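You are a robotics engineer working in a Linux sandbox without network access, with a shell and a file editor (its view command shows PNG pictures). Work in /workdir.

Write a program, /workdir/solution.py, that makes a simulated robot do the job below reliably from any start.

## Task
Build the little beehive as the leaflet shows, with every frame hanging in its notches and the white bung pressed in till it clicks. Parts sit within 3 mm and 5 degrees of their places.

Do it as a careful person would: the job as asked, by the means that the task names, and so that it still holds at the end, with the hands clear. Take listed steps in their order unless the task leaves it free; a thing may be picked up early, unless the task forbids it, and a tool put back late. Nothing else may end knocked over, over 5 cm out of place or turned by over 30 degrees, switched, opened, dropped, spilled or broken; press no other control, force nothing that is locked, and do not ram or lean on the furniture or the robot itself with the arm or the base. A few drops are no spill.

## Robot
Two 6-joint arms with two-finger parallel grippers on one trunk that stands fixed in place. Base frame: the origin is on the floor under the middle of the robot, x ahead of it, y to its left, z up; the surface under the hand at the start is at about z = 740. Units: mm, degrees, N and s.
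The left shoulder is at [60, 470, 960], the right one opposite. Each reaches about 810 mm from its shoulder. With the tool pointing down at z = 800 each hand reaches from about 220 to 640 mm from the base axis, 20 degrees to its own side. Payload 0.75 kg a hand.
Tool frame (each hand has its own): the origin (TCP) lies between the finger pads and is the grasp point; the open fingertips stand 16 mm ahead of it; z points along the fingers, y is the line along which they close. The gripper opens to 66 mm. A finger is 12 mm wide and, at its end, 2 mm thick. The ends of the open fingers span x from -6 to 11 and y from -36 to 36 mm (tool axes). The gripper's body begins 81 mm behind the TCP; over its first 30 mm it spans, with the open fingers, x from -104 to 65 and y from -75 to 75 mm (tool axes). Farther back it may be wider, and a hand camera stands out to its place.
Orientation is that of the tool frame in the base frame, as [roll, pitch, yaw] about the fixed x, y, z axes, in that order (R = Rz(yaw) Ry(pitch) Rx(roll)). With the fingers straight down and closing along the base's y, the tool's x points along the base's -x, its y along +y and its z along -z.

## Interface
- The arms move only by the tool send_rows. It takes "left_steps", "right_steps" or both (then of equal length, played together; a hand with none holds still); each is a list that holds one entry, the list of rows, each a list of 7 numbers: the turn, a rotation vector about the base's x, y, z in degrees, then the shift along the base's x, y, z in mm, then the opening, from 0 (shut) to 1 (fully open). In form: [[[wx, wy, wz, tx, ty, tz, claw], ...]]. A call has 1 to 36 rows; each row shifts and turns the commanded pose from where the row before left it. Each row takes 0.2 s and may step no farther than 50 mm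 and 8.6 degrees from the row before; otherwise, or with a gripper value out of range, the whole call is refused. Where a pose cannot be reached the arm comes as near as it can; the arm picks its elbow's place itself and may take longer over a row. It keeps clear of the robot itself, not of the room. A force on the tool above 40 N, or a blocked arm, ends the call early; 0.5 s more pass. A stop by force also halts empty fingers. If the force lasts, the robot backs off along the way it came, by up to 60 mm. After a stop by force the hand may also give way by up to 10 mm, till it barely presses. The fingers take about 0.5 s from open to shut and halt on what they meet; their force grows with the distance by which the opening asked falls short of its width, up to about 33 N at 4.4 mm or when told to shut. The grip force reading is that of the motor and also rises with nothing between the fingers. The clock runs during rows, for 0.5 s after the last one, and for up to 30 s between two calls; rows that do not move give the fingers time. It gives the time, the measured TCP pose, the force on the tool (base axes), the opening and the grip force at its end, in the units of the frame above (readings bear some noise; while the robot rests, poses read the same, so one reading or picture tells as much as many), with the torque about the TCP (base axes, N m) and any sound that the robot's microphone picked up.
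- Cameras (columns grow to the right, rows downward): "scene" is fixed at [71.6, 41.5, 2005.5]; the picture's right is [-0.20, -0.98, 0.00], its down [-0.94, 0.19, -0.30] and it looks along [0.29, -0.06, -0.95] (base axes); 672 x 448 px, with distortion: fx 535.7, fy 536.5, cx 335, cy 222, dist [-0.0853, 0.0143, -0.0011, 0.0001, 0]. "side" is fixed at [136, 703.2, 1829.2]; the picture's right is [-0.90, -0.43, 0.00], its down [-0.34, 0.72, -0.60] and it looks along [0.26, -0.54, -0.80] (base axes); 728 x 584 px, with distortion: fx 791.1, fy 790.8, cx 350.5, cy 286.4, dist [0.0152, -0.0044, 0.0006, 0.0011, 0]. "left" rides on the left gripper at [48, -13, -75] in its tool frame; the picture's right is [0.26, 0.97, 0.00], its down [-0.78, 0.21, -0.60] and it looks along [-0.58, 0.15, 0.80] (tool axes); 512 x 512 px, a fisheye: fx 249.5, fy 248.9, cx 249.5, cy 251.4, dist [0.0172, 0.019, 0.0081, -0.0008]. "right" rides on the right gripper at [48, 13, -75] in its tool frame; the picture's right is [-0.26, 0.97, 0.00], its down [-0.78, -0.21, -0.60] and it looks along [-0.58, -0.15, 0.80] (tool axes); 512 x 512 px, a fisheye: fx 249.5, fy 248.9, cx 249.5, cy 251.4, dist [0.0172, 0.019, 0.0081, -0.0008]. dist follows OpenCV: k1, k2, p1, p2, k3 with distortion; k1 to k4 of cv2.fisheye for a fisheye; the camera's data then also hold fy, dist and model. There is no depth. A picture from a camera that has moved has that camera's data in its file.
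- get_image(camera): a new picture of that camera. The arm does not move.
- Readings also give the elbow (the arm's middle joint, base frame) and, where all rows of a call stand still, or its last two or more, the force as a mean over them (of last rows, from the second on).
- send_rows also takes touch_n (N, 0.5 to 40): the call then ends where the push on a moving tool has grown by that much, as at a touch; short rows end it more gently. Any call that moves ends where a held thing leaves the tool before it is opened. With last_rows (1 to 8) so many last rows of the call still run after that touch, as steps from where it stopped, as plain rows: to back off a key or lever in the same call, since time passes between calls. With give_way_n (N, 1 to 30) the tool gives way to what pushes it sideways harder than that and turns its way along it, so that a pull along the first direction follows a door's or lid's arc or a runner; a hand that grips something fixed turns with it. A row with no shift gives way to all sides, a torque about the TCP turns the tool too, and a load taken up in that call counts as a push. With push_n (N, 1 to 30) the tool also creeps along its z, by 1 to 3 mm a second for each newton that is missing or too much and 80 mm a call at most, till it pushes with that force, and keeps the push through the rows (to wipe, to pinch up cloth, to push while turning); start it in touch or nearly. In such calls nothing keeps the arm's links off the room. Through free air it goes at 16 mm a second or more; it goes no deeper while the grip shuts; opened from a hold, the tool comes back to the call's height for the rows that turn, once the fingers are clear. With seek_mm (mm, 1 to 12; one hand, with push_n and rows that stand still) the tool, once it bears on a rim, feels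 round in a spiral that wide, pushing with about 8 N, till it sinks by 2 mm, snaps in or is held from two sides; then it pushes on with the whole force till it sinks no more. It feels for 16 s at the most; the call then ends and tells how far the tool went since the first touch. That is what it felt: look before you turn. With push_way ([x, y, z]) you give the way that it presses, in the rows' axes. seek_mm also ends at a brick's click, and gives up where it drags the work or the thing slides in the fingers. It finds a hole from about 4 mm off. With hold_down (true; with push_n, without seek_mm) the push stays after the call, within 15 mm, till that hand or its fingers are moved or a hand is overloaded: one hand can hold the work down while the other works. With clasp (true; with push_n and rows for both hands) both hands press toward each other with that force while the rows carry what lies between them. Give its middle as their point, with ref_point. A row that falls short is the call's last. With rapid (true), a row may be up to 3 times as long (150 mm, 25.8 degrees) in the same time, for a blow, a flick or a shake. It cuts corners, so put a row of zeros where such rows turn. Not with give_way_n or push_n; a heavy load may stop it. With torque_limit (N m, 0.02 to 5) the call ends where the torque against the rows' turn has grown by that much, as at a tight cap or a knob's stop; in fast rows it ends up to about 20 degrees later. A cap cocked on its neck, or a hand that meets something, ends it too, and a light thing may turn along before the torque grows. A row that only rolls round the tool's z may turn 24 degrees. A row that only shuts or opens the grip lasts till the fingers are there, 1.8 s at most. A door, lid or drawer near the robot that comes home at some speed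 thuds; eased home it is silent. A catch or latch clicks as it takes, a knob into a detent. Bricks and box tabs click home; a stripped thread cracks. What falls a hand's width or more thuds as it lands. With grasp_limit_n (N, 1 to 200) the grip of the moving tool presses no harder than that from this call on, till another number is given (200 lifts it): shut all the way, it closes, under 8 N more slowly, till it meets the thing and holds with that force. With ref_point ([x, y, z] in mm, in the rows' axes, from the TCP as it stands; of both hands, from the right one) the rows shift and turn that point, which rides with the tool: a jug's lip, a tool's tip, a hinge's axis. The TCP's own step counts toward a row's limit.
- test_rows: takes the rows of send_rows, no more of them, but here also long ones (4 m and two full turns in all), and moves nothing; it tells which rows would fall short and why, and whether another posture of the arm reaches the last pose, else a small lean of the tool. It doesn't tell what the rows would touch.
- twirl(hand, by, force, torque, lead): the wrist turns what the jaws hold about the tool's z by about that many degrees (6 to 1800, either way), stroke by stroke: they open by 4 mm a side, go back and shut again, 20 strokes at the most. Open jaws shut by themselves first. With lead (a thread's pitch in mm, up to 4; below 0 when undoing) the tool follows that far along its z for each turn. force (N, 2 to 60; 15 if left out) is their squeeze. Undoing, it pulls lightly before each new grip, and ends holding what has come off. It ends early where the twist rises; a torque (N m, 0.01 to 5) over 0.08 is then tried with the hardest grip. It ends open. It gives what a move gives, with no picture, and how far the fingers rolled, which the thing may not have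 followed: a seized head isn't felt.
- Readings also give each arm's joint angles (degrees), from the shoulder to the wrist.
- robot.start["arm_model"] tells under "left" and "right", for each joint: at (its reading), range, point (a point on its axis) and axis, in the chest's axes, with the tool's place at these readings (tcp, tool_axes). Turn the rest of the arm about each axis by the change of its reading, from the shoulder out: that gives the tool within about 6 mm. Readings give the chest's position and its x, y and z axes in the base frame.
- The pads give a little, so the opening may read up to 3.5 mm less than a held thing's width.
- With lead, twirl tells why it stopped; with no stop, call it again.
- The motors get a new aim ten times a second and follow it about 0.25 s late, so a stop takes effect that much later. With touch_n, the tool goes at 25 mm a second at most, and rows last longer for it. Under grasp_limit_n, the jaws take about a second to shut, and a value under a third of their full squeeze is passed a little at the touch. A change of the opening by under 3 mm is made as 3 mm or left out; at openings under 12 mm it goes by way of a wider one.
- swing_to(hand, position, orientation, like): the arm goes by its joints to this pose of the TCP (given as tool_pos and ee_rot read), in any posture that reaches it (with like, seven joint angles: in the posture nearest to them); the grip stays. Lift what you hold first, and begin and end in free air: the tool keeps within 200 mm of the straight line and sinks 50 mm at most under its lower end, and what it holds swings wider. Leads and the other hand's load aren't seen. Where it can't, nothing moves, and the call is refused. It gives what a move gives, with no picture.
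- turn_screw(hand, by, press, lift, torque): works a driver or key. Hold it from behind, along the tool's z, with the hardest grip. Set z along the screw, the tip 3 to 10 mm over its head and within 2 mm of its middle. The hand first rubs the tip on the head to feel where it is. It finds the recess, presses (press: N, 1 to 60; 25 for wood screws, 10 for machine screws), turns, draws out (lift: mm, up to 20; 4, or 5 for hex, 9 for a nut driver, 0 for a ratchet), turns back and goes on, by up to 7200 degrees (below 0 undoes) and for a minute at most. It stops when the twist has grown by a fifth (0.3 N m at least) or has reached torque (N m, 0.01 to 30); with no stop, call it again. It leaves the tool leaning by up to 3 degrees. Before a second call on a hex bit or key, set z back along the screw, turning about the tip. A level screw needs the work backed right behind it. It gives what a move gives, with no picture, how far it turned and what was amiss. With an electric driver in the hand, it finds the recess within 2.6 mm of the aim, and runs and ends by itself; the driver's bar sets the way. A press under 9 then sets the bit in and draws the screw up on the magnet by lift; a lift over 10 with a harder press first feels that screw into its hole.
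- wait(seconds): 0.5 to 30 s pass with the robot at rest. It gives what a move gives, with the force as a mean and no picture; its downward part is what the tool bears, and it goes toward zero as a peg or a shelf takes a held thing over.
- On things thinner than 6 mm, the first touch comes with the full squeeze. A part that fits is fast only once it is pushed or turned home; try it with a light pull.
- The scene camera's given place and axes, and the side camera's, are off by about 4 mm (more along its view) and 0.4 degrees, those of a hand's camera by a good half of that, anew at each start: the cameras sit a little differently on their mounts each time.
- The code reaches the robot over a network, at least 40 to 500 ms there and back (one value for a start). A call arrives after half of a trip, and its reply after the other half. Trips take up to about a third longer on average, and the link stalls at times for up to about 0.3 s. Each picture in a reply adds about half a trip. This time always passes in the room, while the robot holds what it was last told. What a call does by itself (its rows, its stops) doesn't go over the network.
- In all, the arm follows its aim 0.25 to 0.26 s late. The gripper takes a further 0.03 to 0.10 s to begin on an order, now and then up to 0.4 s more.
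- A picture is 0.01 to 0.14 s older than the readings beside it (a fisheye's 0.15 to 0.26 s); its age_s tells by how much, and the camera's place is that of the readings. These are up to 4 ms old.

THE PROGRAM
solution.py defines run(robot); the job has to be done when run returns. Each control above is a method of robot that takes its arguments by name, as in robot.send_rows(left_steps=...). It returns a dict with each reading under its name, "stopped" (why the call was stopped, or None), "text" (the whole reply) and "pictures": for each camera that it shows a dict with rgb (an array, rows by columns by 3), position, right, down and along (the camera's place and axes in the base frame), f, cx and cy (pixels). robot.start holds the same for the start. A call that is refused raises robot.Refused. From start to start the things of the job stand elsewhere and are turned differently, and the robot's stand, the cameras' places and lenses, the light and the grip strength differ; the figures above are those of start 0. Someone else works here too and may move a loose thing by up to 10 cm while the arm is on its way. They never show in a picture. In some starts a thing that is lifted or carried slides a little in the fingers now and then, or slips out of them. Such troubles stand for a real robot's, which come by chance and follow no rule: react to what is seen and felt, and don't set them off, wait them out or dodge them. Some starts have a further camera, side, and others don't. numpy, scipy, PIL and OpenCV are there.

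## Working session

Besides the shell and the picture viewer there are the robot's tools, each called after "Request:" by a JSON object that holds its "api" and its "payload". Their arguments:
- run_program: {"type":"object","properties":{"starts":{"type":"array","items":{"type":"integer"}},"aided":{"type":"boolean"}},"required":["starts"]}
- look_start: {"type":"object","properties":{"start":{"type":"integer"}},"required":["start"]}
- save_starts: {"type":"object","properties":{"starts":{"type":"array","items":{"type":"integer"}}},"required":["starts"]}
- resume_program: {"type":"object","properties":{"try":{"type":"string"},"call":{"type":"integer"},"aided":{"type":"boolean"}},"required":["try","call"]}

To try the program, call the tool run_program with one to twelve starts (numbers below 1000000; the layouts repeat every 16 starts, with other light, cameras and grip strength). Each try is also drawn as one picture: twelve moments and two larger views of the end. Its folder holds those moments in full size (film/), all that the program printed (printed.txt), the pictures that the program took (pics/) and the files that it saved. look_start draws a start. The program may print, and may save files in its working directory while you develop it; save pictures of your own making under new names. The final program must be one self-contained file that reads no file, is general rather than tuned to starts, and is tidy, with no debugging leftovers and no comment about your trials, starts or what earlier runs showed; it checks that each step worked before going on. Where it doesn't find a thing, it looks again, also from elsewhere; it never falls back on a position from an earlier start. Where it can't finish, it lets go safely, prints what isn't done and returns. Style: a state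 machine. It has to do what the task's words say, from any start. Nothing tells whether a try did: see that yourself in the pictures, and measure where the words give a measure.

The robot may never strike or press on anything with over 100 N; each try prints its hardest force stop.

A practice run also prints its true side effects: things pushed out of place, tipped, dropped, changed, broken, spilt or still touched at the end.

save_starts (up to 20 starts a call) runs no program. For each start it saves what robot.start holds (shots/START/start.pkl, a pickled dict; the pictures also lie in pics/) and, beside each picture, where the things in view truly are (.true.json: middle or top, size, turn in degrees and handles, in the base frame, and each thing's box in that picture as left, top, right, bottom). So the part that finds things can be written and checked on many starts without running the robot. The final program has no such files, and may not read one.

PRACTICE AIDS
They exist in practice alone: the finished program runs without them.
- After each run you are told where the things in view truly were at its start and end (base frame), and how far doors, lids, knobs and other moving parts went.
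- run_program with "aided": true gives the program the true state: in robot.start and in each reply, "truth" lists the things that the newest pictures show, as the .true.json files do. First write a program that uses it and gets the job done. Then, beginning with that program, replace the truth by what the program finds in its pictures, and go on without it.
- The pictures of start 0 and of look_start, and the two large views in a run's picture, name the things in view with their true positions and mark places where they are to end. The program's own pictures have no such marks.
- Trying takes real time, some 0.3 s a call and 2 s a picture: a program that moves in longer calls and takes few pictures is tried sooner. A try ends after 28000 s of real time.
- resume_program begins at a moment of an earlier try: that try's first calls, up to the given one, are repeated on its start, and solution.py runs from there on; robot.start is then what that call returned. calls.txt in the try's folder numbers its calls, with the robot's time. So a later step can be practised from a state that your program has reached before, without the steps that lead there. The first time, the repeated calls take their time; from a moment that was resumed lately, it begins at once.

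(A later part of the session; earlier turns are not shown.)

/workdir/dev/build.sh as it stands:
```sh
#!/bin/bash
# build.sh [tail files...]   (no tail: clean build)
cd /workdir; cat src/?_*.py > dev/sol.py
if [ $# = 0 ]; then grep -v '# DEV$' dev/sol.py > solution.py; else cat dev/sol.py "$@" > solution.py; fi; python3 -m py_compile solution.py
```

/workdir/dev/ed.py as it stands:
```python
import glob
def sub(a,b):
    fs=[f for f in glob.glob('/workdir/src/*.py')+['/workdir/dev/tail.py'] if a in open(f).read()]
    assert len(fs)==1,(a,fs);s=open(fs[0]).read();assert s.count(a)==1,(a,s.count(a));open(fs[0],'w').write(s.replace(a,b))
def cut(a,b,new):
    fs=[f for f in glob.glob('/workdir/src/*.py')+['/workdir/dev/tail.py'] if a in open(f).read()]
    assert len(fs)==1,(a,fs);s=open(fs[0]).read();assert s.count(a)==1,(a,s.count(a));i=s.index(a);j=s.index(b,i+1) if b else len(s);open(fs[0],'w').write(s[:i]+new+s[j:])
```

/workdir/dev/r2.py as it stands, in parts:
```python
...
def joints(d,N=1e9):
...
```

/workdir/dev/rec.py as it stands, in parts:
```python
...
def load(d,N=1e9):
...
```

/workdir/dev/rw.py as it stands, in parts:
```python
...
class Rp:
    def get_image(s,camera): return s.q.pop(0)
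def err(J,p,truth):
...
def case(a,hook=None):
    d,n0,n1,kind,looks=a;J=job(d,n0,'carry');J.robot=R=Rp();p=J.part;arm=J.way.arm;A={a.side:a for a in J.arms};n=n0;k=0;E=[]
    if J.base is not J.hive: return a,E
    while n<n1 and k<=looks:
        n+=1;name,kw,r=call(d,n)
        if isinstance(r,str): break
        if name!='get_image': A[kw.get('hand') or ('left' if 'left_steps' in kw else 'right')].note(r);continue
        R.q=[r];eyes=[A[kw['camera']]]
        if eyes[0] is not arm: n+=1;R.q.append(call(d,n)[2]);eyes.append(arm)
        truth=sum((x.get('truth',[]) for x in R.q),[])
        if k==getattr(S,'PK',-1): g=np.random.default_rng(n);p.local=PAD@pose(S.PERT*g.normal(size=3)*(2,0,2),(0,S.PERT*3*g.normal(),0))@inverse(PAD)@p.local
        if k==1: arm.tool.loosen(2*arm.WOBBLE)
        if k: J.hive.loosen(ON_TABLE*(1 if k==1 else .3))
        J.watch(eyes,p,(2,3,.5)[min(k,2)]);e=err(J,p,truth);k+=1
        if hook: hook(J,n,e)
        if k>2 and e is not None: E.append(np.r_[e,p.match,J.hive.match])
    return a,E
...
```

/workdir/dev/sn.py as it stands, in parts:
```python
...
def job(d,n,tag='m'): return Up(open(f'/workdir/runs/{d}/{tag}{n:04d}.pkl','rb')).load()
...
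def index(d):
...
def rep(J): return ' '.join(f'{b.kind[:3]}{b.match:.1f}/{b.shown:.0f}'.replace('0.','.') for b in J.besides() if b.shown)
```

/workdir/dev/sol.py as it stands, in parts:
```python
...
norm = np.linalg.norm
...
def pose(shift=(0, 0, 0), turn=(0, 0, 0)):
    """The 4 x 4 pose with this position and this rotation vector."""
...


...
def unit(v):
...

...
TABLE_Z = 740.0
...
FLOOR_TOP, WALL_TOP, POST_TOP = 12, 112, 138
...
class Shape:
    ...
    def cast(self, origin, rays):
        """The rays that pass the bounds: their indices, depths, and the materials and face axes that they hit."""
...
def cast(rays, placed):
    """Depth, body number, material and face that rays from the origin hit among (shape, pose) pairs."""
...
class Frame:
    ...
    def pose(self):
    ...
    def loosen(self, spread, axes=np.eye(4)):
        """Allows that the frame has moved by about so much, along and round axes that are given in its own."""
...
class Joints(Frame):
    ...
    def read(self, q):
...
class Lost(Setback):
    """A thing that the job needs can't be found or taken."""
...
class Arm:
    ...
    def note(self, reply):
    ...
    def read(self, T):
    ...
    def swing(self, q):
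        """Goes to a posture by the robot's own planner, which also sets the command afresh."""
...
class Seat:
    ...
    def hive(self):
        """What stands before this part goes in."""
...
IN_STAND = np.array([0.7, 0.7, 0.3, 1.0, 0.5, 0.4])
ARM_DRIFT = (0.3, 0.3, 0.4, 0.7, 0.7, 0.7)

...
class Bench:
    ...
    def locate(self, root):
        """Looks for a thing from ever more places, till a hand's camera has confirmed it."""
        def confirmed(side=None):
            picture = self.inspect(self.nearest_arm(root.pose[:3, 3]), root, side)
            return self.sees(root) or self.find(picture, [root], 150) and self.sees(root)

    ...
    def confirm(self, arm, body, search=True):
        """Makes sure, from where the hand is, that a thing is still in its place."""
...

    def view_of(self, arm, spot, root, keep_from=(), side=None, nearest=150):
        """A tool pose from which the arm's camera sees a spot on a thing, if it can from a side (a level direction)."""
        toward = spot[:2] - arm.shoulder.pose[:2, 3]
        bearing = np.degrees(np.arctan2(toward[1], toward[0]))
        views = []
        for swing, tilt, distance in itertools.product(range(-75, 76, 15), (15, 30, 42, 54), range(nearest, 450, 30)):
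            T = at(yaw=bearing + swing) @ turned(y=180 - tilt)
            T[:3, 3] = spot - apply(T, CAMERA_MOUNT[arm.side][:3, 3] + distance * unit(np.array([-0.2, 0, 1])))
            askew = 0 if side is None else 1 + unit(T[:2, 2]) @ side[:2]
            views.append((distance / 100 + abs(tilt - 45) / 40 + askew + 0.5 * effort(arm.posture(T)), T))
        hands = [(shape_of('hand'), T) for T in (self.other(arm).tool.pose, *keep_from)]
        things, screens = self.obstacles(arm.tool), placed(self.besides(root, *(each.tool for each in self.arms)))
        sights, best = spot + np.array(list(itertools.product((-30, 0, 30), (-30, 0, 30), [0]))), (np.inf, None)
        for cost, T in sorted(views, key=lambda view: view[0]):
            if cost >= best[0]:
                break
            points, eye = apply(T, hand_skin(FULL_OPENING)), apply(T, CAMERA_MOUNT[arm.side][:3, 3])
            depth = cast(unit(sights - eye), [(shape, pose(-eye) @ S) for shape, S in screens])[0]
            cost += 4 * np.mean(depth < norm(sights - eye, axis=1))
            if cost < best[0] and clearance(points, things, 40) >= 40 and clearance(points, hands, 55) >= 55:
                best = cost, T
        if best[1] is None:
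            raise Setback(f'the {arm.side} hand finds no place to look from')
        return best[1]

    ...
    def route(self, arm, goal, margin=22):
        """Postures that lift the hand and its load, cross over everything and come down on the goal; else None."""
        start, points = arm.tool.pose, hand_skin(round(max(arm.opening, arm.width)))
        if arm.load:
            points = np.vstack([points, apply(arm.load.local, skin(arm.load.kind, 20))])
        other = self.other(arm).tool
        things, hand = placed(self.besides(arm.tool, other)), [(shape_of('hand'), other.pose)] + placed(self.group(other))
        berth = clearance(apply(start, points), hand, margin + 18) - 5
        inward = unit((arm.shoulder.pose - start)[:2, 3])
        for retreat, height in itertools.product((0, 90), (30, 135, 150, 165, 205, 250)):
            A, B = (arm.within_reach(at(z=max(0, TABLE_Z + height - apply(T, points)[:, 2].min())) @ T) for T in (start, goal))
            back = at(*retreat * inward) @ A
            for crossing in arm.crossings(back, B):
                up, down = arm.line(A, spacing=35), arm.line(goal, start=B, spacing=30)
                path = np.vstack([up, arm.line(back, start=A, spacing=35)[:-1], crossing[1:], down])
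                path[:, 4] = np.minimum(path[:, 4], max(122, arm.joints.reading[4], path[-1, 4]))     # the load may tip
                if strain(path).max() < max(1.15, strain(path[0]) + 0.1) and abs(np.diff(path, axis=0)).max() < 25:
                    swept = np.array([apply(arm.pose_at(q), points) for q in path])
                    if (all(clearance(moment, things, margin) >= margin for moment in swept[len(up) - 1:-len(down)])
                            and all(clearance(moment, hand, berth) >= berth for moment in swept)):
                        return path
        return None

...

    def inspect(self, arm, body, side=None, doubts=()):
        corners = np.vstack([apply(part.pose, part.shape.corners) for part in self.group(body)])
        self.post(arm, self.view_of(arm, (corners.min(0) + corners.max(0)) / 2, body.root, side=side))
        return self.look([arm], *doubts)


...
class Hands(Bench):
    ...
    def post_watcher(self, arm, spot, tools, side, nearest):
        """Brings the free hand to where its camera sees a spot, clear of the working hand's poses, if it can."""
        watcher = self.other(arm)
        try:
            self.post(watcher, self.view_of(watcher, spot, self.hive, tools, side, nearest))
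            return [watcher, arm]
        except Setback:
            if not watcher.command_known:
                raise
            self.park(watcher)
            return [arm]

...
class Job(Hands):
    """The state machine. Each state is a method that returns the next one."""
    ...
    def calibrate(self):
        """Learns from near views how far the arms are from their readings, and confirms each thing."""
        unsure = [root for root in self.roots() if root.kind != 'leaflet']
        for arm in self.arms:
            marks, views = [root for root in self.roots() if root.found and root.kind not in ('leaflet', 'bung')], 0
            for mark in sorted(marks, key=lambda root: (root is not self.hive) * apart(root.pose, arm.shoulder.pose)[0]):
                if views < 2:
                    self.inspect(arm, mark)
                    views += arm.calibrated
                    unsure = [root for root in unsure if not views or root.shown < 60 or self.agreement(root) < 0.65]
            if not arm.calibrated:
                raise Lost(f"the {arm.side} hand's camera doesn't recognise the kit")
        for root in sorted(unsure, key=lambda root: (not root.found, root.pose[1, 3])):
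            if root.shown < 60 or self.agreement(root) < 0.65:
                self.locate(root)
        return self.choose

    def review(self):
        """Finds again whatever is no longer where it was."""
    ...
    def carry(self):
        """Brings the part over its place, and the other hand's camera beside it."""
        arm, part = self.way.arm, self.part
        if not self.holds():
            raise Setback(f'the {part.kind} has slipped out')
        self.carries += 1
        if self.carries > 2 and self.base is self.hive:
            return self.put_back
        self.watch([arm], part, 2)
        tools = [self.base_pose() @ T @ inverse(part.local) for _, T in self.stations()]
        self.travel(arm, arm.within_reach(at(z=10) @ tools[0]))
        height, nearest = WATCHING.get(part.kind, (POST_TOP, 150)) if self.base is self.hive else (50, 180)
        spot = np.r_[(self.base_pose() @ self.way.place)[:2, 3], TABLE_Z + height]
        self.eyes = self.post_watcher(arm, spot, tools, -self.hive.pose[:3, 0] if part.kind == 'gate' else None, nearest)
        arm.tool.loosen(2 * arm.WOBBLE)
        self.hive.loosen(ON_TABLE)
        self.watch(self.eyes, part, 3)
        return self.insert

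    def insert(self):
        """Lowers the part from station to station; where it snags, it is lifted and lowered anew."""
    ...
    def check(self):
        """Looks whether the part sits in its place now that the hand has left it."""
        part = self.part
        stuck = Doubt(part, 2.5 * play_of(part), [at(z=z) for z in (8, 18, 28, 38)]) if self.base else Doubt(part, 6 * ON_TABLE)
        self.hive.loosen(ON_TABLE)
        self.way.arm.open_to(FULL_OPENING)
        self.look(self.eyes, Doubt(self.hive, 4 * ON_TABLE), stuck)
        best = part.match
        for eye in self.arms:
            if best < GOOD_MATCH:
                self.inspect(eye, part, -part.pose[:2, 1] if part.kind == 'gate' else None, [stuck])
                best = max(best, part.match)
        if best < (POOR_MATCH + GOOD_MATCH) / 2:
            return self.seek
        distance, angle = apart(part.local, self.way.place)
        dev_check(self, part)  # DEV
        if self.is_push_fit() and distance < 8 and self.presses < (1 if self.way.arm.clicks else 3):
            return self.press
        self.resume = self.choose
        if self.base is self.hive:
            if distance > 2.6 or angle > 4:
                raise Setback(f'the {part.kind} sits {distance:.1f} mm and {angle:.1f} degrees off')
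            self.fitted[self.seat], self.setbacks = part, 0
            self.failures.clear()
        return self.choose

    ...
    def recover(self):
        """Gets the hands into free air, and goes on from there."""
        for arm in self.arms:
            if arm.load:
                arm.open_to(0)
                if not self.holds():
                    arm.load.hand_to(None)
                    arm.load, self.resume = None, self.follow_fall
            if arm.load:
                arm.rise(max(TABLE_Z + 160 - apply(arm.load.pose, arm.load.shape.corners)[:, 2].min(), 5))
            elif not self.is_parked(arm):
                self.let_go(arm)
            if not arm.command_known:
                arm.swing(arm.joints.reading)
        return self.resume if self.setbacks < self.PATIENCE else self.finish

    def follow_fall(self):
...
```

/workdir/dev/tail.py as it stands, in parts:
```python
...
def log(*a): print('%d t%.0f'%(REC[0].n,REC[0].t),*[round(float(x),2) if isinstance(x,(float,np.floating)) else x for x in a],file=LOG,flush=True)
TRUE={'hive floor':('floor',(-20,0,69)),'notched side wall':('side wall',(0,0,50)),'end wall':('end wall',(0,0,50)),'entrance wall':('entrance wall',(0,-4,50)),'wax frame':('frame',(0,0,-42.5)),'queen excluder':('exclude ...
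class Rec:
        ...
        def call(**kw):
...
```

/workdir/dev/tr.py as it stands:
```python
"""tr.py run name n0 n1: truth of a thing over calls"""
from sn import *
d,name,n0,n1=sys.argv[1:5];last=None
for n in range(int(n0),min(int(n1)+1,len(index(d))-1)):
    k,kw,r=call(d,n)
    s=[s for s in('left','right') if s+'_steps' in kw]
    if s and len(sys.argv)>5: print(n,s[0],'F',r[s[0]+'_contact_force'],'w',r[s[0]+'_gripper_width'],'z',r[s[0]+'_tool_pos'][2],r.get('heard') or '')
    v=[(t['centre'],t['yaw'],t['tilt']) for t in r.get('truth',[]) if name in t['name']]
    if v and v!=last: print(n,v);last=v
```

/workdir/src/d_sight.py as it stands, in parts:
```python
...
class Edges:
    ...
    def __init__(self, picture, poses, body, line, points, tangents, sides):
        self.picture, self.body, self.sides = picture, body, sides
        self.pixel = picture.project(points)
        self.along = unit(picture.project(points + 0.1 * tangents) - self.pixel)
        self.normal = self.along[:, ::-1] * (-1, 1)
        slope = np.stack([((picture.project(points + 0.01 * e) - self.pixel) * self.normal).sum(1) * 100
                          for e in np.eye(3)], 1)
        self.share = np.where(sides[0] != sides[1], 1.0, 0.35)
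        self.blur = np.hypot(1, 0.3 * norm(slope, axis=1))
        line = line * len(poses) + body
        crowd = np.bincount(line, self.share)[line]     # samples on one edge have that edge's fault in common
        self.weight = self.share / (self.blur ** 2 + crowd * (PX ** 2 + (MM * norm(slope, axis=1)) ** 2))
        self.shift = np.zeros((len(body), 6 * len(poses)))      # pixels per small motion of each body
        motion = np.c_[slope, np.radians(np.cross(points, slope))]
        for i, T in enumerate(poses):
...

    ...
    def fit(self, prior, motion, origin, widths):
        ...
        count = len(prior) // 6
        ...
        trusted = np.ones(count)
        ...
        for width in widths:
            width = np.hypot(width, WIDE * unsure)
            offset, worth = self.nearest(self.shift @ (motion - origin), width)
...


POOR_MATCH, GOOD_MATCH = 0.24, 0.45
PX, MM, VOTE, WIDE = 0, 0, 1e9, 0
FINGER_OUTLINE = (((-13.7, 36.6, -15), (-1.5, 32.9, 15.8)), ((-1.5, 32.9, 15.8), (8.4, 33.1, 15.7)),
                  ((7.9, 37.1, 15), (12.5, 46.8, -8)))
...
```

```bash
cd /workdir/dev && export OMP_NUM_THREADS=1 OPENBLAS_NUM_THREADS=1; cat sh.py; python3 sh.py 020/110:6::pre 020/110:8 020/103:6::pre 020/103:8 017/72:6 017/72:10 w=480 c=3
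```

```text
"""sh.py run:n[:kind[:post]] ... [w=] [c=] : overlays after matching"""
from sn import *
import re
os.path.exists('a.png') and os.remove('a.png')
o=dict(a.split('=') for a in sys.argv[1:] if '=' in a);w=int(o.get('w',500));A=[]
for a in sys.argv[1:]:
    if '=' in a: continue
    d,n,*k=a.split(':');d=d.replace('/','_start');J,P=shot(d,int(n))
    if 'pre' not in k: J.match(P)
    k=[b.kind for b in J.bodies if k and k[0] and b.kind.startswith(k[0])]
    A.append(draw(J,P,kinds=k,w=w,h=w) if k else draw(J,P,(0,0,P.size[0],P.size[0]),w=w,h=w));print(a,re.sub(r'(lea|cra|blo)[.0-9/]+ ?','',rep(J)))
show(A,int(o.get('c',3)))
020/110:6::pre roo.9/291 rac.9/80 sid1.0/25 end1.0/27 ent.6/19 fra.9/146 fra.9/148 fra.9/117 fra.9/195 exc.8/82 cro1.0/185 fee.7/57 flo.7/132 
020/110:8 roo.6/38 rac.6/54 sid.8/29 sid.8/14 end.9/75 ent.8/93 fra.6/95 fra.8/103 fra.9/164 fra.9/261 exc.8/62 cro.8/42 fee.8/50 flo.2/82 bun.8/10
020/103:6::pre roo.8/265 rac.7/25 sid.9/37 sid.9/74 end.9/39 ent.8/10 fra.8/48 fra.8/97 fra.8/149 cro.9/166 fee.7/107 flo.7/457 gat.7/29 bun1.0/23
020/103:8 roo.7/55 rac.8/139 sid.8/38 sid.8/39 end.4/21 ent.7/132 fra.9/110 fra.9/110 fra.8/149 fra.9/237 exc.9/56 cro1.0/12 fee.5/33 flo.2/127
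017/72:6 rac.2/61 end.2/56 ent.6/74 fra.7/12 exc.6/43 flo.5/563 gat.1/20
017/72:10 roo.4/107 flo.5/624
```

View /workdir/dev/a.png

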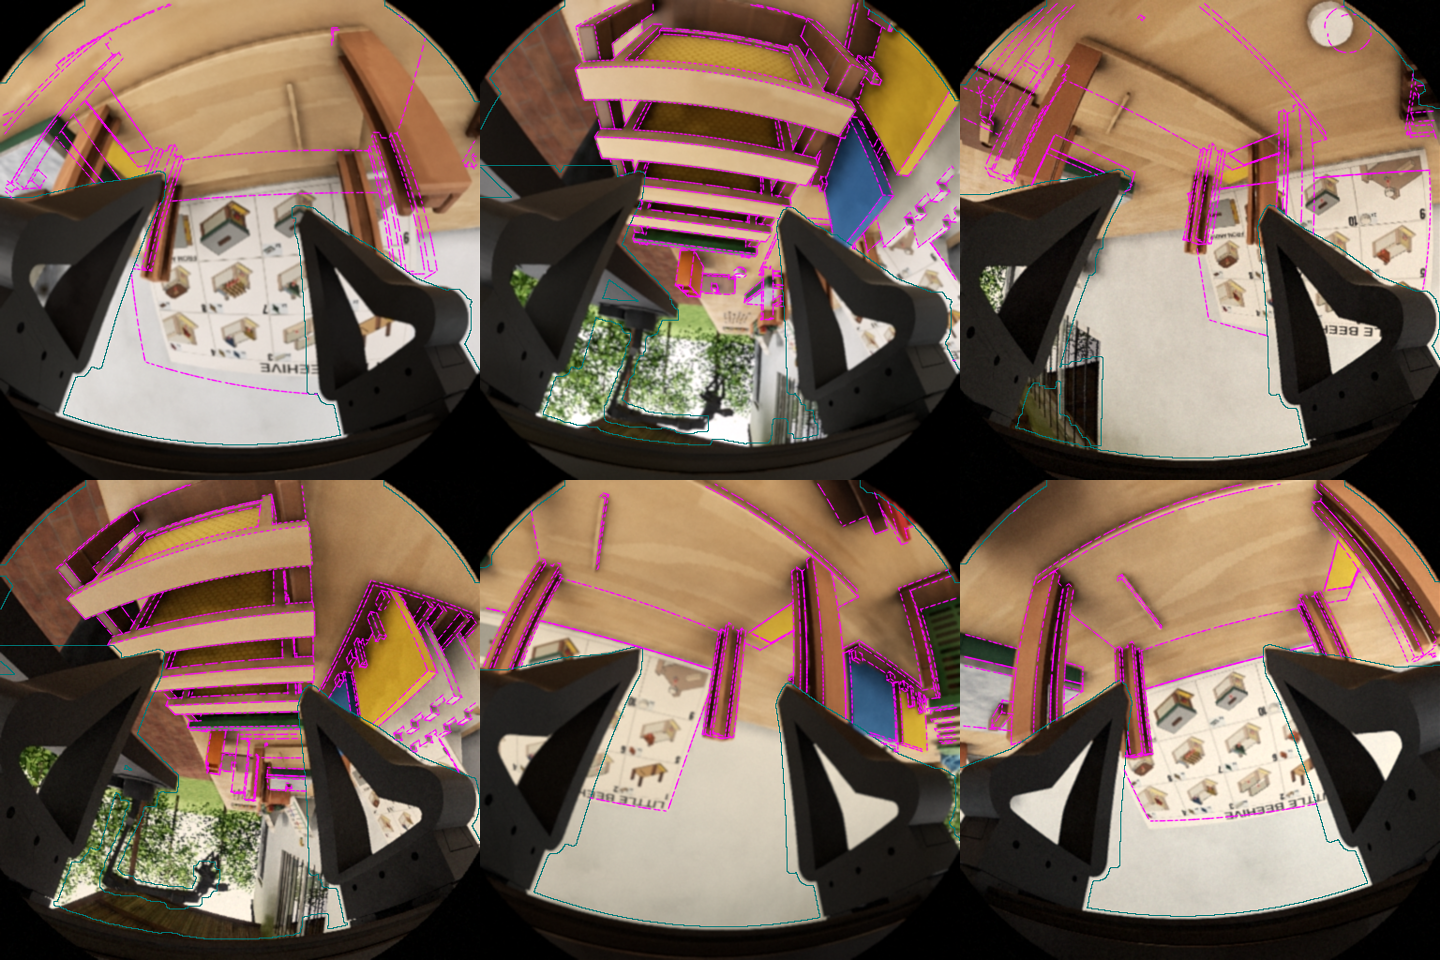

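```bash
cd /workdir/dev && export OMP_NUM_THREADS=1 OPENBLAS_NUM_THREADS=1; cat > mv.py <<'E'
"""jumps of things that no hand is at, and slips in the hand"""
from sn import *
import glob,re,multiprocessing as mp
def f(p):
    d=p.split('/')[-2];last={};o=[];st={int(m[1]):m[2] for m in re.finditer(r'(\d+) t\d+ == (\w+ \w+)',open(p).read())};cur=''
    fh=open(f'/workdir/runs/{d}/rec.pkl','rb')
    for n in range(len(index(d))-1):
        k,kw,r=pickle.load(fh);cur=st.get(n-1,cur)
        if isinstance(r,str): continue
        for t in r.get('truth',[]):
            k=t['name'];c=np.array(t['centre'])
            if k not in TRUE or TRUE[k][0] in('frame','side wall'): continue
            kind=TRUE[k][0]
            if cur.startswith('take '+kind.split()[0]) or kind=='floor' and cur.startswith('slide') or cur.startswith('draw_near '+kind.split()[0]): last[k]=None if kind!='floor' else c;continue
            if k in last and last[k] is None: continue
            if k in last and norm(c-last[k])>6: o.append(f'{n}({cur.split()[0]}):{kind}{(c-last[k])[:2]}')
            last[k]=c
    return d,o
for d,o in mp.Pool(2).map(f,sorted(sum((glob.glob(f'/workdir/runs/{a}/log.txt') for a in sys.argv[1:]),[]))):
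    if o: print(d,*o[:8])
E
python3 mv.py '017*' '020*'
```

```text
017_start79 340(slide_hive):gate[-11.0  11.0] 340(slide_hive):block[-6.0 15.0]
020_start103 5(calibrate):floor[ 45.0 -49.0] 14(calibrate):floor[-179.0 -109.0] 16(calibrate):floor[86.0 61.0] 16(calibrate):crown board[-5.0  7.0] 24(calibrate):floor[11.0 -2.0] 159(take):entrance wall[-8.0  0.0] 161(take):end wall[-7.0  2.0] 161(take):entrance wall[-10.0   1.0]
020_start110 5(calibrate):floor[ 44.0 -32.0] 155(slide_hive):gate[-8.0 -3.0] 155(slide_hive):block[-8.0 -4.0] 180(slide_hive):gate[-6.0  1.0]
020_start117 892(insert):floor[ 2.0 -8.0]
020_start97 1390(carry):floor[ 0.0 -9.0]
020_start98 11(calibrate):crown board[ 37.0 -40.0]
```

```bash
cd /workdir/dev && export OMP_NUM_THREADS=1 OPENBLAS_NUM_THREADS=1; ./lg 020_start103 142 166; python3 tr.py 020_start103 'entrance wall' 150 168 f;  python3 tr.py 020_start103 'side wall' 150 166 | cut -c1-150; python3 tr.py 020_start103 'slotted' 100 215
```

```text
142 plan 20 [463.6 -77.9 -40.7] end->(574,-68,-168) ent->(464,-58,-11) exc->(454,-68,4)
142 == take side wall left grip [-52.5 .0 88.6] tilt 40 lean 13 slide 30.0 cost 4.2
164 == carry side wall
150 left F [-6.8, 1.3, 0.7] w 66.0 z 838.7 
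150 [([586.0, 281.0, 798.0], -89.0, 0)]
151 left F [10.1, -1.0, 0.0] w 66.0 z 837.1 
152 left F [8.6, -1.6, -0.7] w 66.0 z 835.1 
154 left F [0.1, -0.4, -1.1] w 66.0 z 846.2 
155 left F [11.3, -1.0, 0.3] w 66.0 z 838.2 
156 left F [-5.2, 0.9, -0.3] w 66.0 z 841.6 
157 left F [8.7, -0.4, -0.1] w 66.0 z 841.1 
158 left F [12.8, -1.8, -0.1] w 66.0 z 840.7 
159 left F [9.7, -0.2, -0.2] w 9.3 z 841.0 
159 [([578.0, 281.0, 798.0], -88.0, 4)]
161 left F [-1.1, -0.8, -4.1] w 9.3 z 859.6 
161 [([568.0, 282.0, 797.0], -88.0, 9)]
162 left F [3.0, -0.4, -2.6] w 9.3 z 861.8 
163 left F [9.2, -0.8, -2.1] w 9.0 z 861.2 
164 left F [13.1, -1.2, -3.0] w 9.0 z 861.3 
166 right F [5.1, -1.5, 2.7] w 65.7 z 1103.3 
167 left F [-4.2, 11.2, -4.7] w 9.0 z 979.1 
168 right F [3.0, 1.3, 2.2] w 65.7 z 976.8 
150 [([522.0, -50.0, 802.0], -41.0, 0), ([695.0, 215.0, 798.0], -89.0, 0)]
159 [([522.0, -50.0, 802.0], -41.0, 0), ([683.0, 215.0, 798.0], -88.0, 12)]
161 [([522.0, -50.0, 802.0], -41.0, 0), ([675.0, 216.0, 815.0], -88.0, 12)]
162 [([522.0, -50.0, 802.0], -41.0, 0), ([681.0, 218.0, 818.0], -88.0, 13)]
163 [([522.0, -50.0, 802.0], -41.0, 0), ([679.0, 217.0, 817.0], -88.0, 12)]
164 [([522.0, -50.0, 802.0], -41.0, 0), ([680.0, 216.0, 817.0], -88.0, 13)]
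100 [([643.0, 214.0, 750.0], -89.0, 0)]
159 [([640.0, 214.0, 750.0], -88.0, 0)]
161 [([633.0, 216.0, 750.0], -88.0, 0)]
```

```bash
cd /workdir/dev && export OMP_NUM_THREADS=1 OPENBLAS_NUM_THREADS=1; python3 - <<'E'
from ed import *
sub('''PX, MM, VOTE, WIDE = 0, 0, 1e9, 0
''','')
sub('''crowd * (PX ** 2 + (MM * norm(slope, axis=1)) ** 2))''','''crowd * (1 + (slope ** 2).sum(1)) / 16)''')
sub('''WIDE * unsure''','''3 * unsure''')
sub('''ARM_DRIFT = ''','''ABOVE_ALL = POST_TOP + 14      # a hand at this height clears things even where it doesn't know of them
ARM_DRIFT = ''')
sub('''side=None, nearest=150):''','''side=None, nearest=150, lowest=ABOVE_ALL):''')
sub('''            depth = cast(unit(sights - eye)''','''            if points[:, 2].min() < TABLE_Z + lowest:
                continue
            depth = cast(unit(sights - eye)''')
sub('''self.hive, tools, side, nearest))''','''self.hive, tools, side, nearest, lowest=0))''')
sub('''(30, 135, 150, 165, 205, 250))''','''(ABOVE_ALL, 165, 205, 250, 135, 30))''')
sub('''                raise Lost(f"the {arm.side} hand's camera doesn't recognise the kit")
''','''                raise Lost(f"the {arm.side} hand's camera doesn't recognise the kit")
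            self.review()
''')
sub('''        self.eyes = self.post_watcher(arm, spot, tools, -self.hive.pose[:3, 0] if part.kind == 'gate' else None, nearest)
''','''        side = -self.hive.pose[:2, 0] if part.kind == 'gate' else (self.carries > 1) * self.rng.normal(size=2)
        self.eyes = self.post_watcher(arm, spot, tools, side, nearest)
''')
sub('''keep_from=(), side=None,''','''keep_from=(), side=(0, 0),''')
sub('''askew = 0 if side is None else 1 + unit(T[:2, 2]) @ side[:2]''','''askew = unit(T[:2, 2]) @ side''')
sub('''def inspect(self, arm, body, side=None,''','''def inspect(self, arm, body, side=(0, 0),''')
sub('''def confirmed(side=None):''','''def confirmed(side=(0, 0)):''')
sub('''if part.kind == 'gate' else None, [stuck])''','''if part.kind == 'gate' else (0, 0), [stuck])''')
sub('''                arm.swing(arm.joints.reading)
''','''                arm.swing(arm.joints.reading)
            arm.joints.loosen(ARM_DRIFT / 2)
''')
sub('''ARM_DRIFT = (0.3, 0.3, 0.4, 0.7, 0.7, 0.7)''','''ARM_DRIFT = np.array([0.3, 0.3, 0.4, 0.7, 0.7, 0.7])''')
E
./build.sh dev/tail.py; cat > /tmp/t.py <<'E'
import sys;sys.path.insert(0,'/workdir/dev')
from rw import *
d='017_start72';J=job(d,745,'take');J.robot=R=Rp();A={a.side:a for a in J.arms};k=0
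m=Job.match
def m2(s,*p): m(s,*p);print('  ',rep(s),s.part.pose[:3,3],s.hive.pose[:2,3])
Job.match=m2
for n in range(746,756):
    name,kw,r=call(d,n)
    if name!='get_image': A[kw.get('hand') or ('left' if 'left_steps' in kw else 'right')].note(r);continue
    R.q=[r];print(n,J.part.pose[:3,3]);J.confirm(A['left'],J.part,not k);k+=1
E
python3 /tmp/t.py 2>&1 | tail -22 | cut -c1-150
```

```text
748 [641.9 122.1 740.0]
   lea.2/143 ent.5/26 flo.7/165 bun.8/41 [642.7 121.4 740.0] [483.5 -23.9]
755 [642.7 121.4 740.0]
   lea.2/128 flo.6/92 bun.6/43 [643.5 120.8 740.0] [483.5 -23.9]
   lea.7/128 flo.5/93 bun.2/43 [642.7 121.4 740.0] [483.5 -23.9]
Traceback (most recent call last):
  File "/tmp/t.py", line 10, in <module>
    R.q=[r];print(n,J.part.pose[:3,3]);J.confirm(A['left'],J.part,not k);k+=1
                                       ~~~~~~~~~^^^^^^^^^^^^^^^^^^^^^^^^
  File "/workdir/solution.py", line 1659, in confirm
    raise Setback(f'the {body.kind} is not where it was')
solution.Setback: the bung is not where it was
```

```bash
cd /workdir && wc -l src/*.py && cat dev/build.sh && cat src/i_bench.py
```

```text
    88 src/a_base.py
   194 src/b_kit.py
   160 src/c_belief.py
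   307 src/d_sight.py
   137 src/e_find.py
   246 src/f_arm.py
   153 src/g_grips.py
   162 src/h_plan.py
   297 src/i_bench.py
   153 src/j_hands.py
   345 src/k_job.py
  2242 total
#!/bin/bash
# build.sh [tail files...]   (no tail: clean build)
cd /workdir; cat src/?_*.py > dev/sol.py
if [ $# = 0 ]; then grep -v '# DEV$' dev/sol.py > solution.py; else cat dev/sol.py "$@" > solution.py; fi; python3 -m py_compile solution.py


# ---------------------------------------------------------------------------------------------------- the workbench

# Things that stand on the table, the plainest to see first, with the parts that they hold at the outset.
STANDS = {
    'leaflet': [], 'roof': [],
    'rack': [('side wall', at(0, 0, 8)), ('side wall', at(0, 52, 8)), ('end wall', at(68, -52, 8)),
             ('entrance wall', at(-68, -52, 8))],
    'cradle': [('frame', at(x, 0, 110.3)) for x in (44, 0, -44, -88)] + [('excluder', at(88, 0, 110.3))],
    'crown board': [], 'feeder': [], 'floor': [], 'block': [('gate', at(-27.5, 0, 4))], 'bung': [],
}
ON_TABLE = np.array([1, 1, 0.03, 0.02, 0.02, 0.7])
IN_STAND = np.array([0.7, 0.7, 0.3, 1.0, 0.5, 0.4])
ABOVE_ALL = POST_TOP + 14      # a hand at this height clears things even where it doesn't know of them
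ARM_DRIFT = np.array([0.3, 0.3, 0.4, 0.7, 0.7, 0.7])

# A frame may have moved by about this spread, round and along these axes, from where it was or from some guesses.
Doubt = collections.namedtuple('Doubt', 'frame spread guesses axes', defaults=((), np.eye(4)))


def rest_pose(kind):
    return at(z=TABLE_Z + 2) @ turned(y=-60) if kind == 'leaflet' else at(z=TABLE_Z)


class Bench:
    """The robot, what it believes about the table, and its ways of looking and of getting about."""

    def __init__(self, robot):
        self.robot, self.belief, self.rng = robot, Belief(), np.random.default_rng(0)
        trunk = Frame(self.belief, None, np.eye(4), (11, 7, 1, 0.01, 0.01, 0.3))
        self.arms = [Arm(robot, trunk, side) for side in SHOULDER]
        self.fixed_cameras = [name for name in ('scene', 'side') if name in robot.start['pictures']]
        self.cameras = {arm.side: arm.camera for arm in self.arms}
        for name in self.fixed_cameras:
            given = Picture.given_pose(robot.start['pictures'][name])
            self.cameras[name] = Camera(self.belief, None, given, (4, 4, 7, 0.35, 0.35, 0.35))
        self.bodies = []
        for kind, parts in STANDS.items():
            stand = Body(self.belief, kind)
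            self.bodies += [stand] + [Body(self.belief, part, stand, T, IN_STAND) for part, T in parts]
        self.hive = self.body('floor')
        self.table = table_outline(Picture(robot.start['pictures']['scene'], self.cameras['scene']))
        self.doubtful, self.hole_votes = [], 0

    def body(self, kind):
        return next(body for body in self.bodies if body.kind == kind)

    def other(self, arm):
        return self.arms[arm is self.arms[0]]

    def nearest_arm(self, spot):
        return min(self.arms, key=lambda arm: norm(arm.shoulder.pose[:3, 3] - spot))

    def roots(self):
        return [body for body in self.bodies if body.parent is None]

    def group(self, root):
        return [body for body in self.bodies if body.rides_on(root)]

    def besides(self, *roots):
        return [body for body in self.bodies if body.found and not any(map(body.rides_on, roots))]

    def obstacles(self, *roots):
        return placed(self.besides(*roots)) + [(shape_of(kind), np.eye(4)) for kind in ('table', 'trunk')]

    # ------------------------------------------------------------------------------------------------ looking

    def picture(self, name):
        shot = self.robot.get_image(camera=name)['pictures'][name]
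        for arm in self.arms:
            if arm.side == name:
                arm.read(Picture.given_pose(shot) @ inverse(CAMERA_MOUNT[name]))
        dev_snap(self, 'm')  # DEV
        return self.mask_hands(Picture(shot, self.cameras[name]))

    def mask_hands(self, picture):
        for arm in self.arms:
            if arm.camera is picture.camera:
                picture.reveal_beside(apply(inverse(arm.camera.pose), self.other(arm).spine()), 90)
                for side, cuts in itertools.product((-1, 1), zip(FINGER_CUTS[1:], FINGER_CUTS[2:])):
                    corners = [(x, side * (arm.width / 2 + y), z) for z, *spans in cuts for x in spans[:2] for y in spans[2:]]
                    picture.hide(apply(inverse(arm.camera.local), corners))
        return picture

    def match(self, *pictures):
        """Matches pictures one after the other; each body keeps its tally over all of them."""
        bodies, standing, tallies = self.besides(), self.besides(*(arm.tool for arm in self.arms)), []
        for picture in pictures:
            Sighting(picture, bodies).match_bodies(self.rng)
            self.orient_crown(picture)
            picture.camera.shown, picture.camera.match = shown(standing), agreement(standing)
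            tallies.append([(body.shown, body.match) for body in bodies])
        for body, (counts, matches) in zip(bodies, np.transpose(tallies, (1, 2, 0))):
            body.shown, body.match = counts.sum(), counts @ matches / max(counts.sum(), 1)

    def orient_crown(self, picture):
        """The crown board's ends look alike but for the hole, so each picture votes on where that is."""
        crown, eye = self.body('crown board'), inverse(picture.camera.pose)
        if crown.parent or crown.match < GOOD_MATCH:
            return
        patch = np.array(list(itertools.product(np.arange(-14, 15, 2) + HOLE_X, range(-14, 15, 2), [5.8])))
        points = apply(eye @ crown.pose, np.vstack([patch, patch * (-1, 1, 1)]))
        if picture.shows(points).all() and (cast(unit(points), placed(self.besides(crown), eye))[0] > norm(points, axis=1)).all():
            logs = cv2.remap(picture.logs, np.float32(picture.project(points).reshape(2, -1, 2)), None, cv2.INTER_LINEAR)
            with_hole, without = norm(tones(logs).std(1) * (1, 3, 3), axis=1)
            self.hole_votes += np.log(with_hole / without) * picture.focal[0] / norm(points[0])
            if self.hole_votes < 0:
                crown.put(None, crown.local @ turned(z=180), 4 * ON_TABLE)
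            self.hole_votes = 0.8 * abs(self.hole_votes)

    def look(self, eyes, *doubts):
        """Matches new pictures of some hands' cameras. Where they don't agree, the doubts are tried one by one."""
        pictures = [self.picture(arm.side) for arm in eyes]
        for arm, picture in zip(eyes, pictures):
            if not arm.camera.checked and arm.width > FULL_OPENING - 0.5:
                arm.camera.checked = Sighting(picture, [arm.tool]).match_fingers(self.rng)
        before = self.belief.save()
        self.match(*pictures)
        tests = [(doubt, self.group(doubt.frame)) for doubt in doubts]
        drifts = [(Doubt(arm.joints, ARM_DRIFT, [np.eye(4)] * 3), [arm.camera]) for arm in eyes if arm.camera.match < GOOD_MATCH]
        for doubt, judged in sorted(drifts + tests, key=lambda test: test[0].frame.parent is not None):
            before = self.rematch(pictures, before, doubt, judged)
        for arm in eyes:
            arm.calibrated |= arm.camera.match > GOOD_MATCH and arm.camera.shown > 150
            if not arm.calibrated:
                self.belief.restore(before)
        dev_match(self, *pictures)  # DEV
        return pictures[-1]

    def rematch(self, pictures, before, doubt, judged):
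        """Matches pictures anew from each guess till the judged things agree. Gives the belief that led to the best."""
        best = agreement(judged), before, self.belief.save()
        for number, guess in enumerate([np.eye(4), *doubt.guesses]):
            if best[0] > GOOD_MATCH + 0.15 * (number == 0) or shown(judged) < 20:
                break
            self.belief.restore(before)
            doubt.frame.local = doubt.frame.local @ doubt.axes @ guess @ inverse(doubt.axes)
            doubt.frame.loosen(doubt.spread, doubt.axes)
            start = self.belief.save()
            self.match(*(pictures if number % 2 else pictures[::-1]))
            if agreement(judged) - (1 + 2 * bool(number)) / max(shown(judged), 1) > max(best[0] + 0.06, GOOD_MATCH - 0.05):
                best = agreement(judged), start, self.belief.save()
            self.belief.restore(best[2])
        return best[1]

    def agreement(self, root):
        return agreement(self.group(root))

    def sees(self, root):
        return any(agreement(bodies) > GOOD_MATCH + 2 / max(shown(bodies), 1) for bodies in ([root], self.group(root)))

    def find(self, picture, roots, within=np.inf):
        """Searches a picture for things that stand on the table, and gives those that it found."""
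        finder, found = Finder(picture, self.table, self.rng), []
        finder.leave_out(self.besides(*roots))
        for root in roots:
            rest, group, saved, trials = rest_pose(root.kind), self.group(root), self.belief.save(), []
            turn = 30 if root.kind == 'leaflet' else 180        # a leaflet faces its reader
            results = finder.find(placed(group, rest @ inverse(root.pose)), root.pose[:2, 3], within, turn)
            results = dev_find(root, results)  # DEV
            for score, shift in results:
                root.put(None, shift @ rest, 4 * ON_TABLE)
                root.loosen(np.r_[np.ptp(root.shape.bounds, axis=0)[:2] / 25, 0, 0, 0, 0])
                Sighting(picture, group).match_bodies(self.rng)
                trials.append((score + 3 * self.agreement(root), root.local))
                self.belief.restore(saved)
            worth, place = max(trials, key=lambda trial: trial[0], default=(0, None))
            if worth > 1.8:
                root.put(None, place, 4 * ON_TABLE)
                finder.leave_out(group)
                found.append(root)
                for body in group:
                    body.found = True
        self.match(picture)
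        dev_match(self, picture)  # DEV
        return found

    def locate(self, root):
        """Looks for a thing from ever more places, till a hand's camera has confirmed it."""
        def confirmed(side=(0, 0)):
            picture = self.inspect(self.nearest_arm(root.pose[:3, 3]), root, side)
            return self.sees(root) or self.find(picture, [root], 150) and self.sees(root)

        if root.found and confirmed():
            return
        for name in self.fixed_cameras:
            for arm in self.arms:
                self.park(arm)
            if self.find(self.picture(name), [root]) and (confirmed(unit(self.rng.normal(size=2))) or confirmed()):
                return
        for y, x in itertools.product((0, 250, -250, -500), (380, 600)):
            arm = self.nearest_arm((x, y, TABLE_Z))
            self.post(arm, self.view_of(arm, np.array([x, y, TABLE_Z + 100]), root))
            if self.find(self.look([arm]), [root]) and confirmed():
                return
        raise Lost(f'the {root.kind} is nowhere to be seen')

    def confirm(self, arm, body, search=True):
        """Makes sure, from where the hand is, that a thing is still in its place."""
        before, root = body.pose, body.root
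        doubts = [Doubt(root, 5 * ON_TABLE)]
        root.loosen(2 * ON_TABLE)
        if body is not root:
            body.loosen(0.5 * IN_STAND)
            doubts.append(Doubt(body, 4 * IN_STAND, [turned(x=-7.5), turned(x=7.5), at(-12), at(12)]))
        picture = self.look([arm], *doubts)
        if search and not (self.sees(root) or self.sees(body)):
            self.find(picture, [root], 150)
        if max(self.agreement(root), body.match) < (GOOD_MATCH - 0.05 if search else POOR_MATCH):
            self.doubtful.append(root)
            raise Setback(f'the {body.kind} is not where it was')
        distance, angle = apart(before, body.pose)
        if distance > 12 or angle > 6 and body.kind != 'bung':
            raise Setback(f'the {body.kind} has moved')

    def view_of(self, arm, spot, root, keep_from=(), side=(0, 0), nearest=150, lowest=ABOVE_ALL):
        """A tool pose from which the arm's camera sees a spot on a thing, if it can from a side (a level direction)."""
        toward = spot[:2] - arm.shoulder.pose[:2, 3]
        bearing = np.degrees(np.arctan2(toward[1], toward[0]))
        views = []
        for swing, tilt, distance in itertools.product(range(-75, 76, 15), (15, 30, 42, 54), range(nearest, 450, 30)):
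            T = at(yaw=bearing + swing) @ turned(y=180 - tilt)
            T[:3, 3] = spot - apply(T, CAMERA_MOUNT[arm.side][:3, 3] + distance * unit(np.array([-0.2, 0, 1])))
            askew = unit(T[:2, 2]) @ side
            views.append((distance / 100 + abs(tilt - 45) / 40 + askew + 0.5 * effort(arm.posture(T)), T))
        hands = [(shape_of('hand'), T) for T in (self.other(arm).tool.pose, *keep_from)]
        things, screens = self.obstacles(arm.tool), placed(self.besides(root, *(each.tool for each in self.arms)))
        sights, best = spot + np.array(list(itertools.product((-30, 0, 30), (-30, 0, 30), [0]))), (np.inf, None)
        for cost, T in sorted(views, key=lambda view: view[0]):
            if cost >= best[0]:
                break
            points, eye = apply(T, hand_skin(FULL_OPENING)), apply(T, CAMERA_MOUNT[arm.side][:3, 3])
            if points[:, 2].min() < TABLE_Z + lowest:
                continue
            depth = cast(unit(sights - eye), [(shape, pose(-eye) @ S) for shape, S in screens])[0]
            cost += 4 * np.mean(depth < norm(sights - eye, axis=1))
            if cost < best[0] and clearance(points, things, 40) >= 40 and clearance(points, hands, 55) >= 55:
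                best = cost, T
        if best[1] is None:
            raise Setback(f'the {arm.side} hand finds no place to look from')
        return best[1]

    # ------------------------------------------------------------------------------------------------ getting about

    def route(self, arm, goal, margin=22):
        """Postures that lift the hand and its load, cross over everything and come down on the goal; else None."""
        start, points = arm.tool.pose, hand_skin(round(max(arm.opening, arm.width)))
        if arm.load:
            points = np.vstack([points, apply(arm.load.local, skin(arm.load.kind, 20))])
        other = self.other(arm).tool
        things, hand = placed(self.besides(arm.tool, other)), [(shape_of('hand'), other.pose)] + placed(self.group(other))
        berth = clearance(apply(start, points), hand, margin + 18) - 5
        inward = unit((arm.shoulder.pose - start)[:2, 3])
        for retreat, height in itertools.product((0, 90), (ABOVE_ALL, 165, 205, 250, 135, 30)):
            A, B = (arm.within_reach(at(z=max(0, TABLE_Z + height - apply(T, points)[:, 2].min())) @ T) for T in (start, goal))
            back = at(*retreat * inward) @ A
            for crossing in arm.crossings(back, B):
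                up, down = arm.line(A, spacing=35), arm.line(goal, start=B, spacing=30)
                path = np.vstack([up, arm.line(back, start=A, spacing=35)[:-1], crossing[1:], down])
                path[:, 4] = np.minimum(path[:, 4], max(122, arm.joints.reading[4], path[-1, 4]))     # the load may tip
                if strain(path).max() < max(1.15, strain(path[0]) + 0.1) and abs(np.diff(path, axis=0)).max() < 25:
                    swept = np.array([apply(arm.pose_at(q), points) for q in path])
                    if (all(clearance(moment, things, margin) >= margin for moment in swept[len(up) - 1:-len(down)])
                            and all(clearance(moment, hand, berth) >= berth for moment in swept)):
                        return path
        return None

    def travel(self, arm, goal):
        other, path = self.other(arm), self.route(arm, goal)
        if path is None and not other.load and not self.is_parked(other):
            self.park(other)
        for margin in (22, 10):
            path = self.route(arm, goal, margin) if path is None else path
        if path is None:
            raise Setback(f'the {arm.side} hand finds no free way')
        arm.follow(path)

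    def is_parked(self, arm):
        return abs(arm.joints.reading - arm.parked).max() < 6

    def park(self, arm):
        if not self.is_parked(arm):
            for margin in (22, 10):
                path = self.route(arm, arm.pose_at(arm.parked), margin)
                if path is not None:
                    return arm.follow(path)
            raise Setback(f'the {arm.side} hand finds no free way out')

    def post(self, arm, goal):
        arm.opening = FULL_OPENING
        self.travel(arm, goal)

    def inspect(self, arm, body, side=(0, 0), doubts=()):
        corners = np.vstack([apply(part.pose, part.shape.corners) for part in self.group(body)])
        self.post(arm, self.view_of(arm, (corners.min(0) + corners.max(0)) / 2, body.root, side=side))
        return self.look([arm], *doubts)
```

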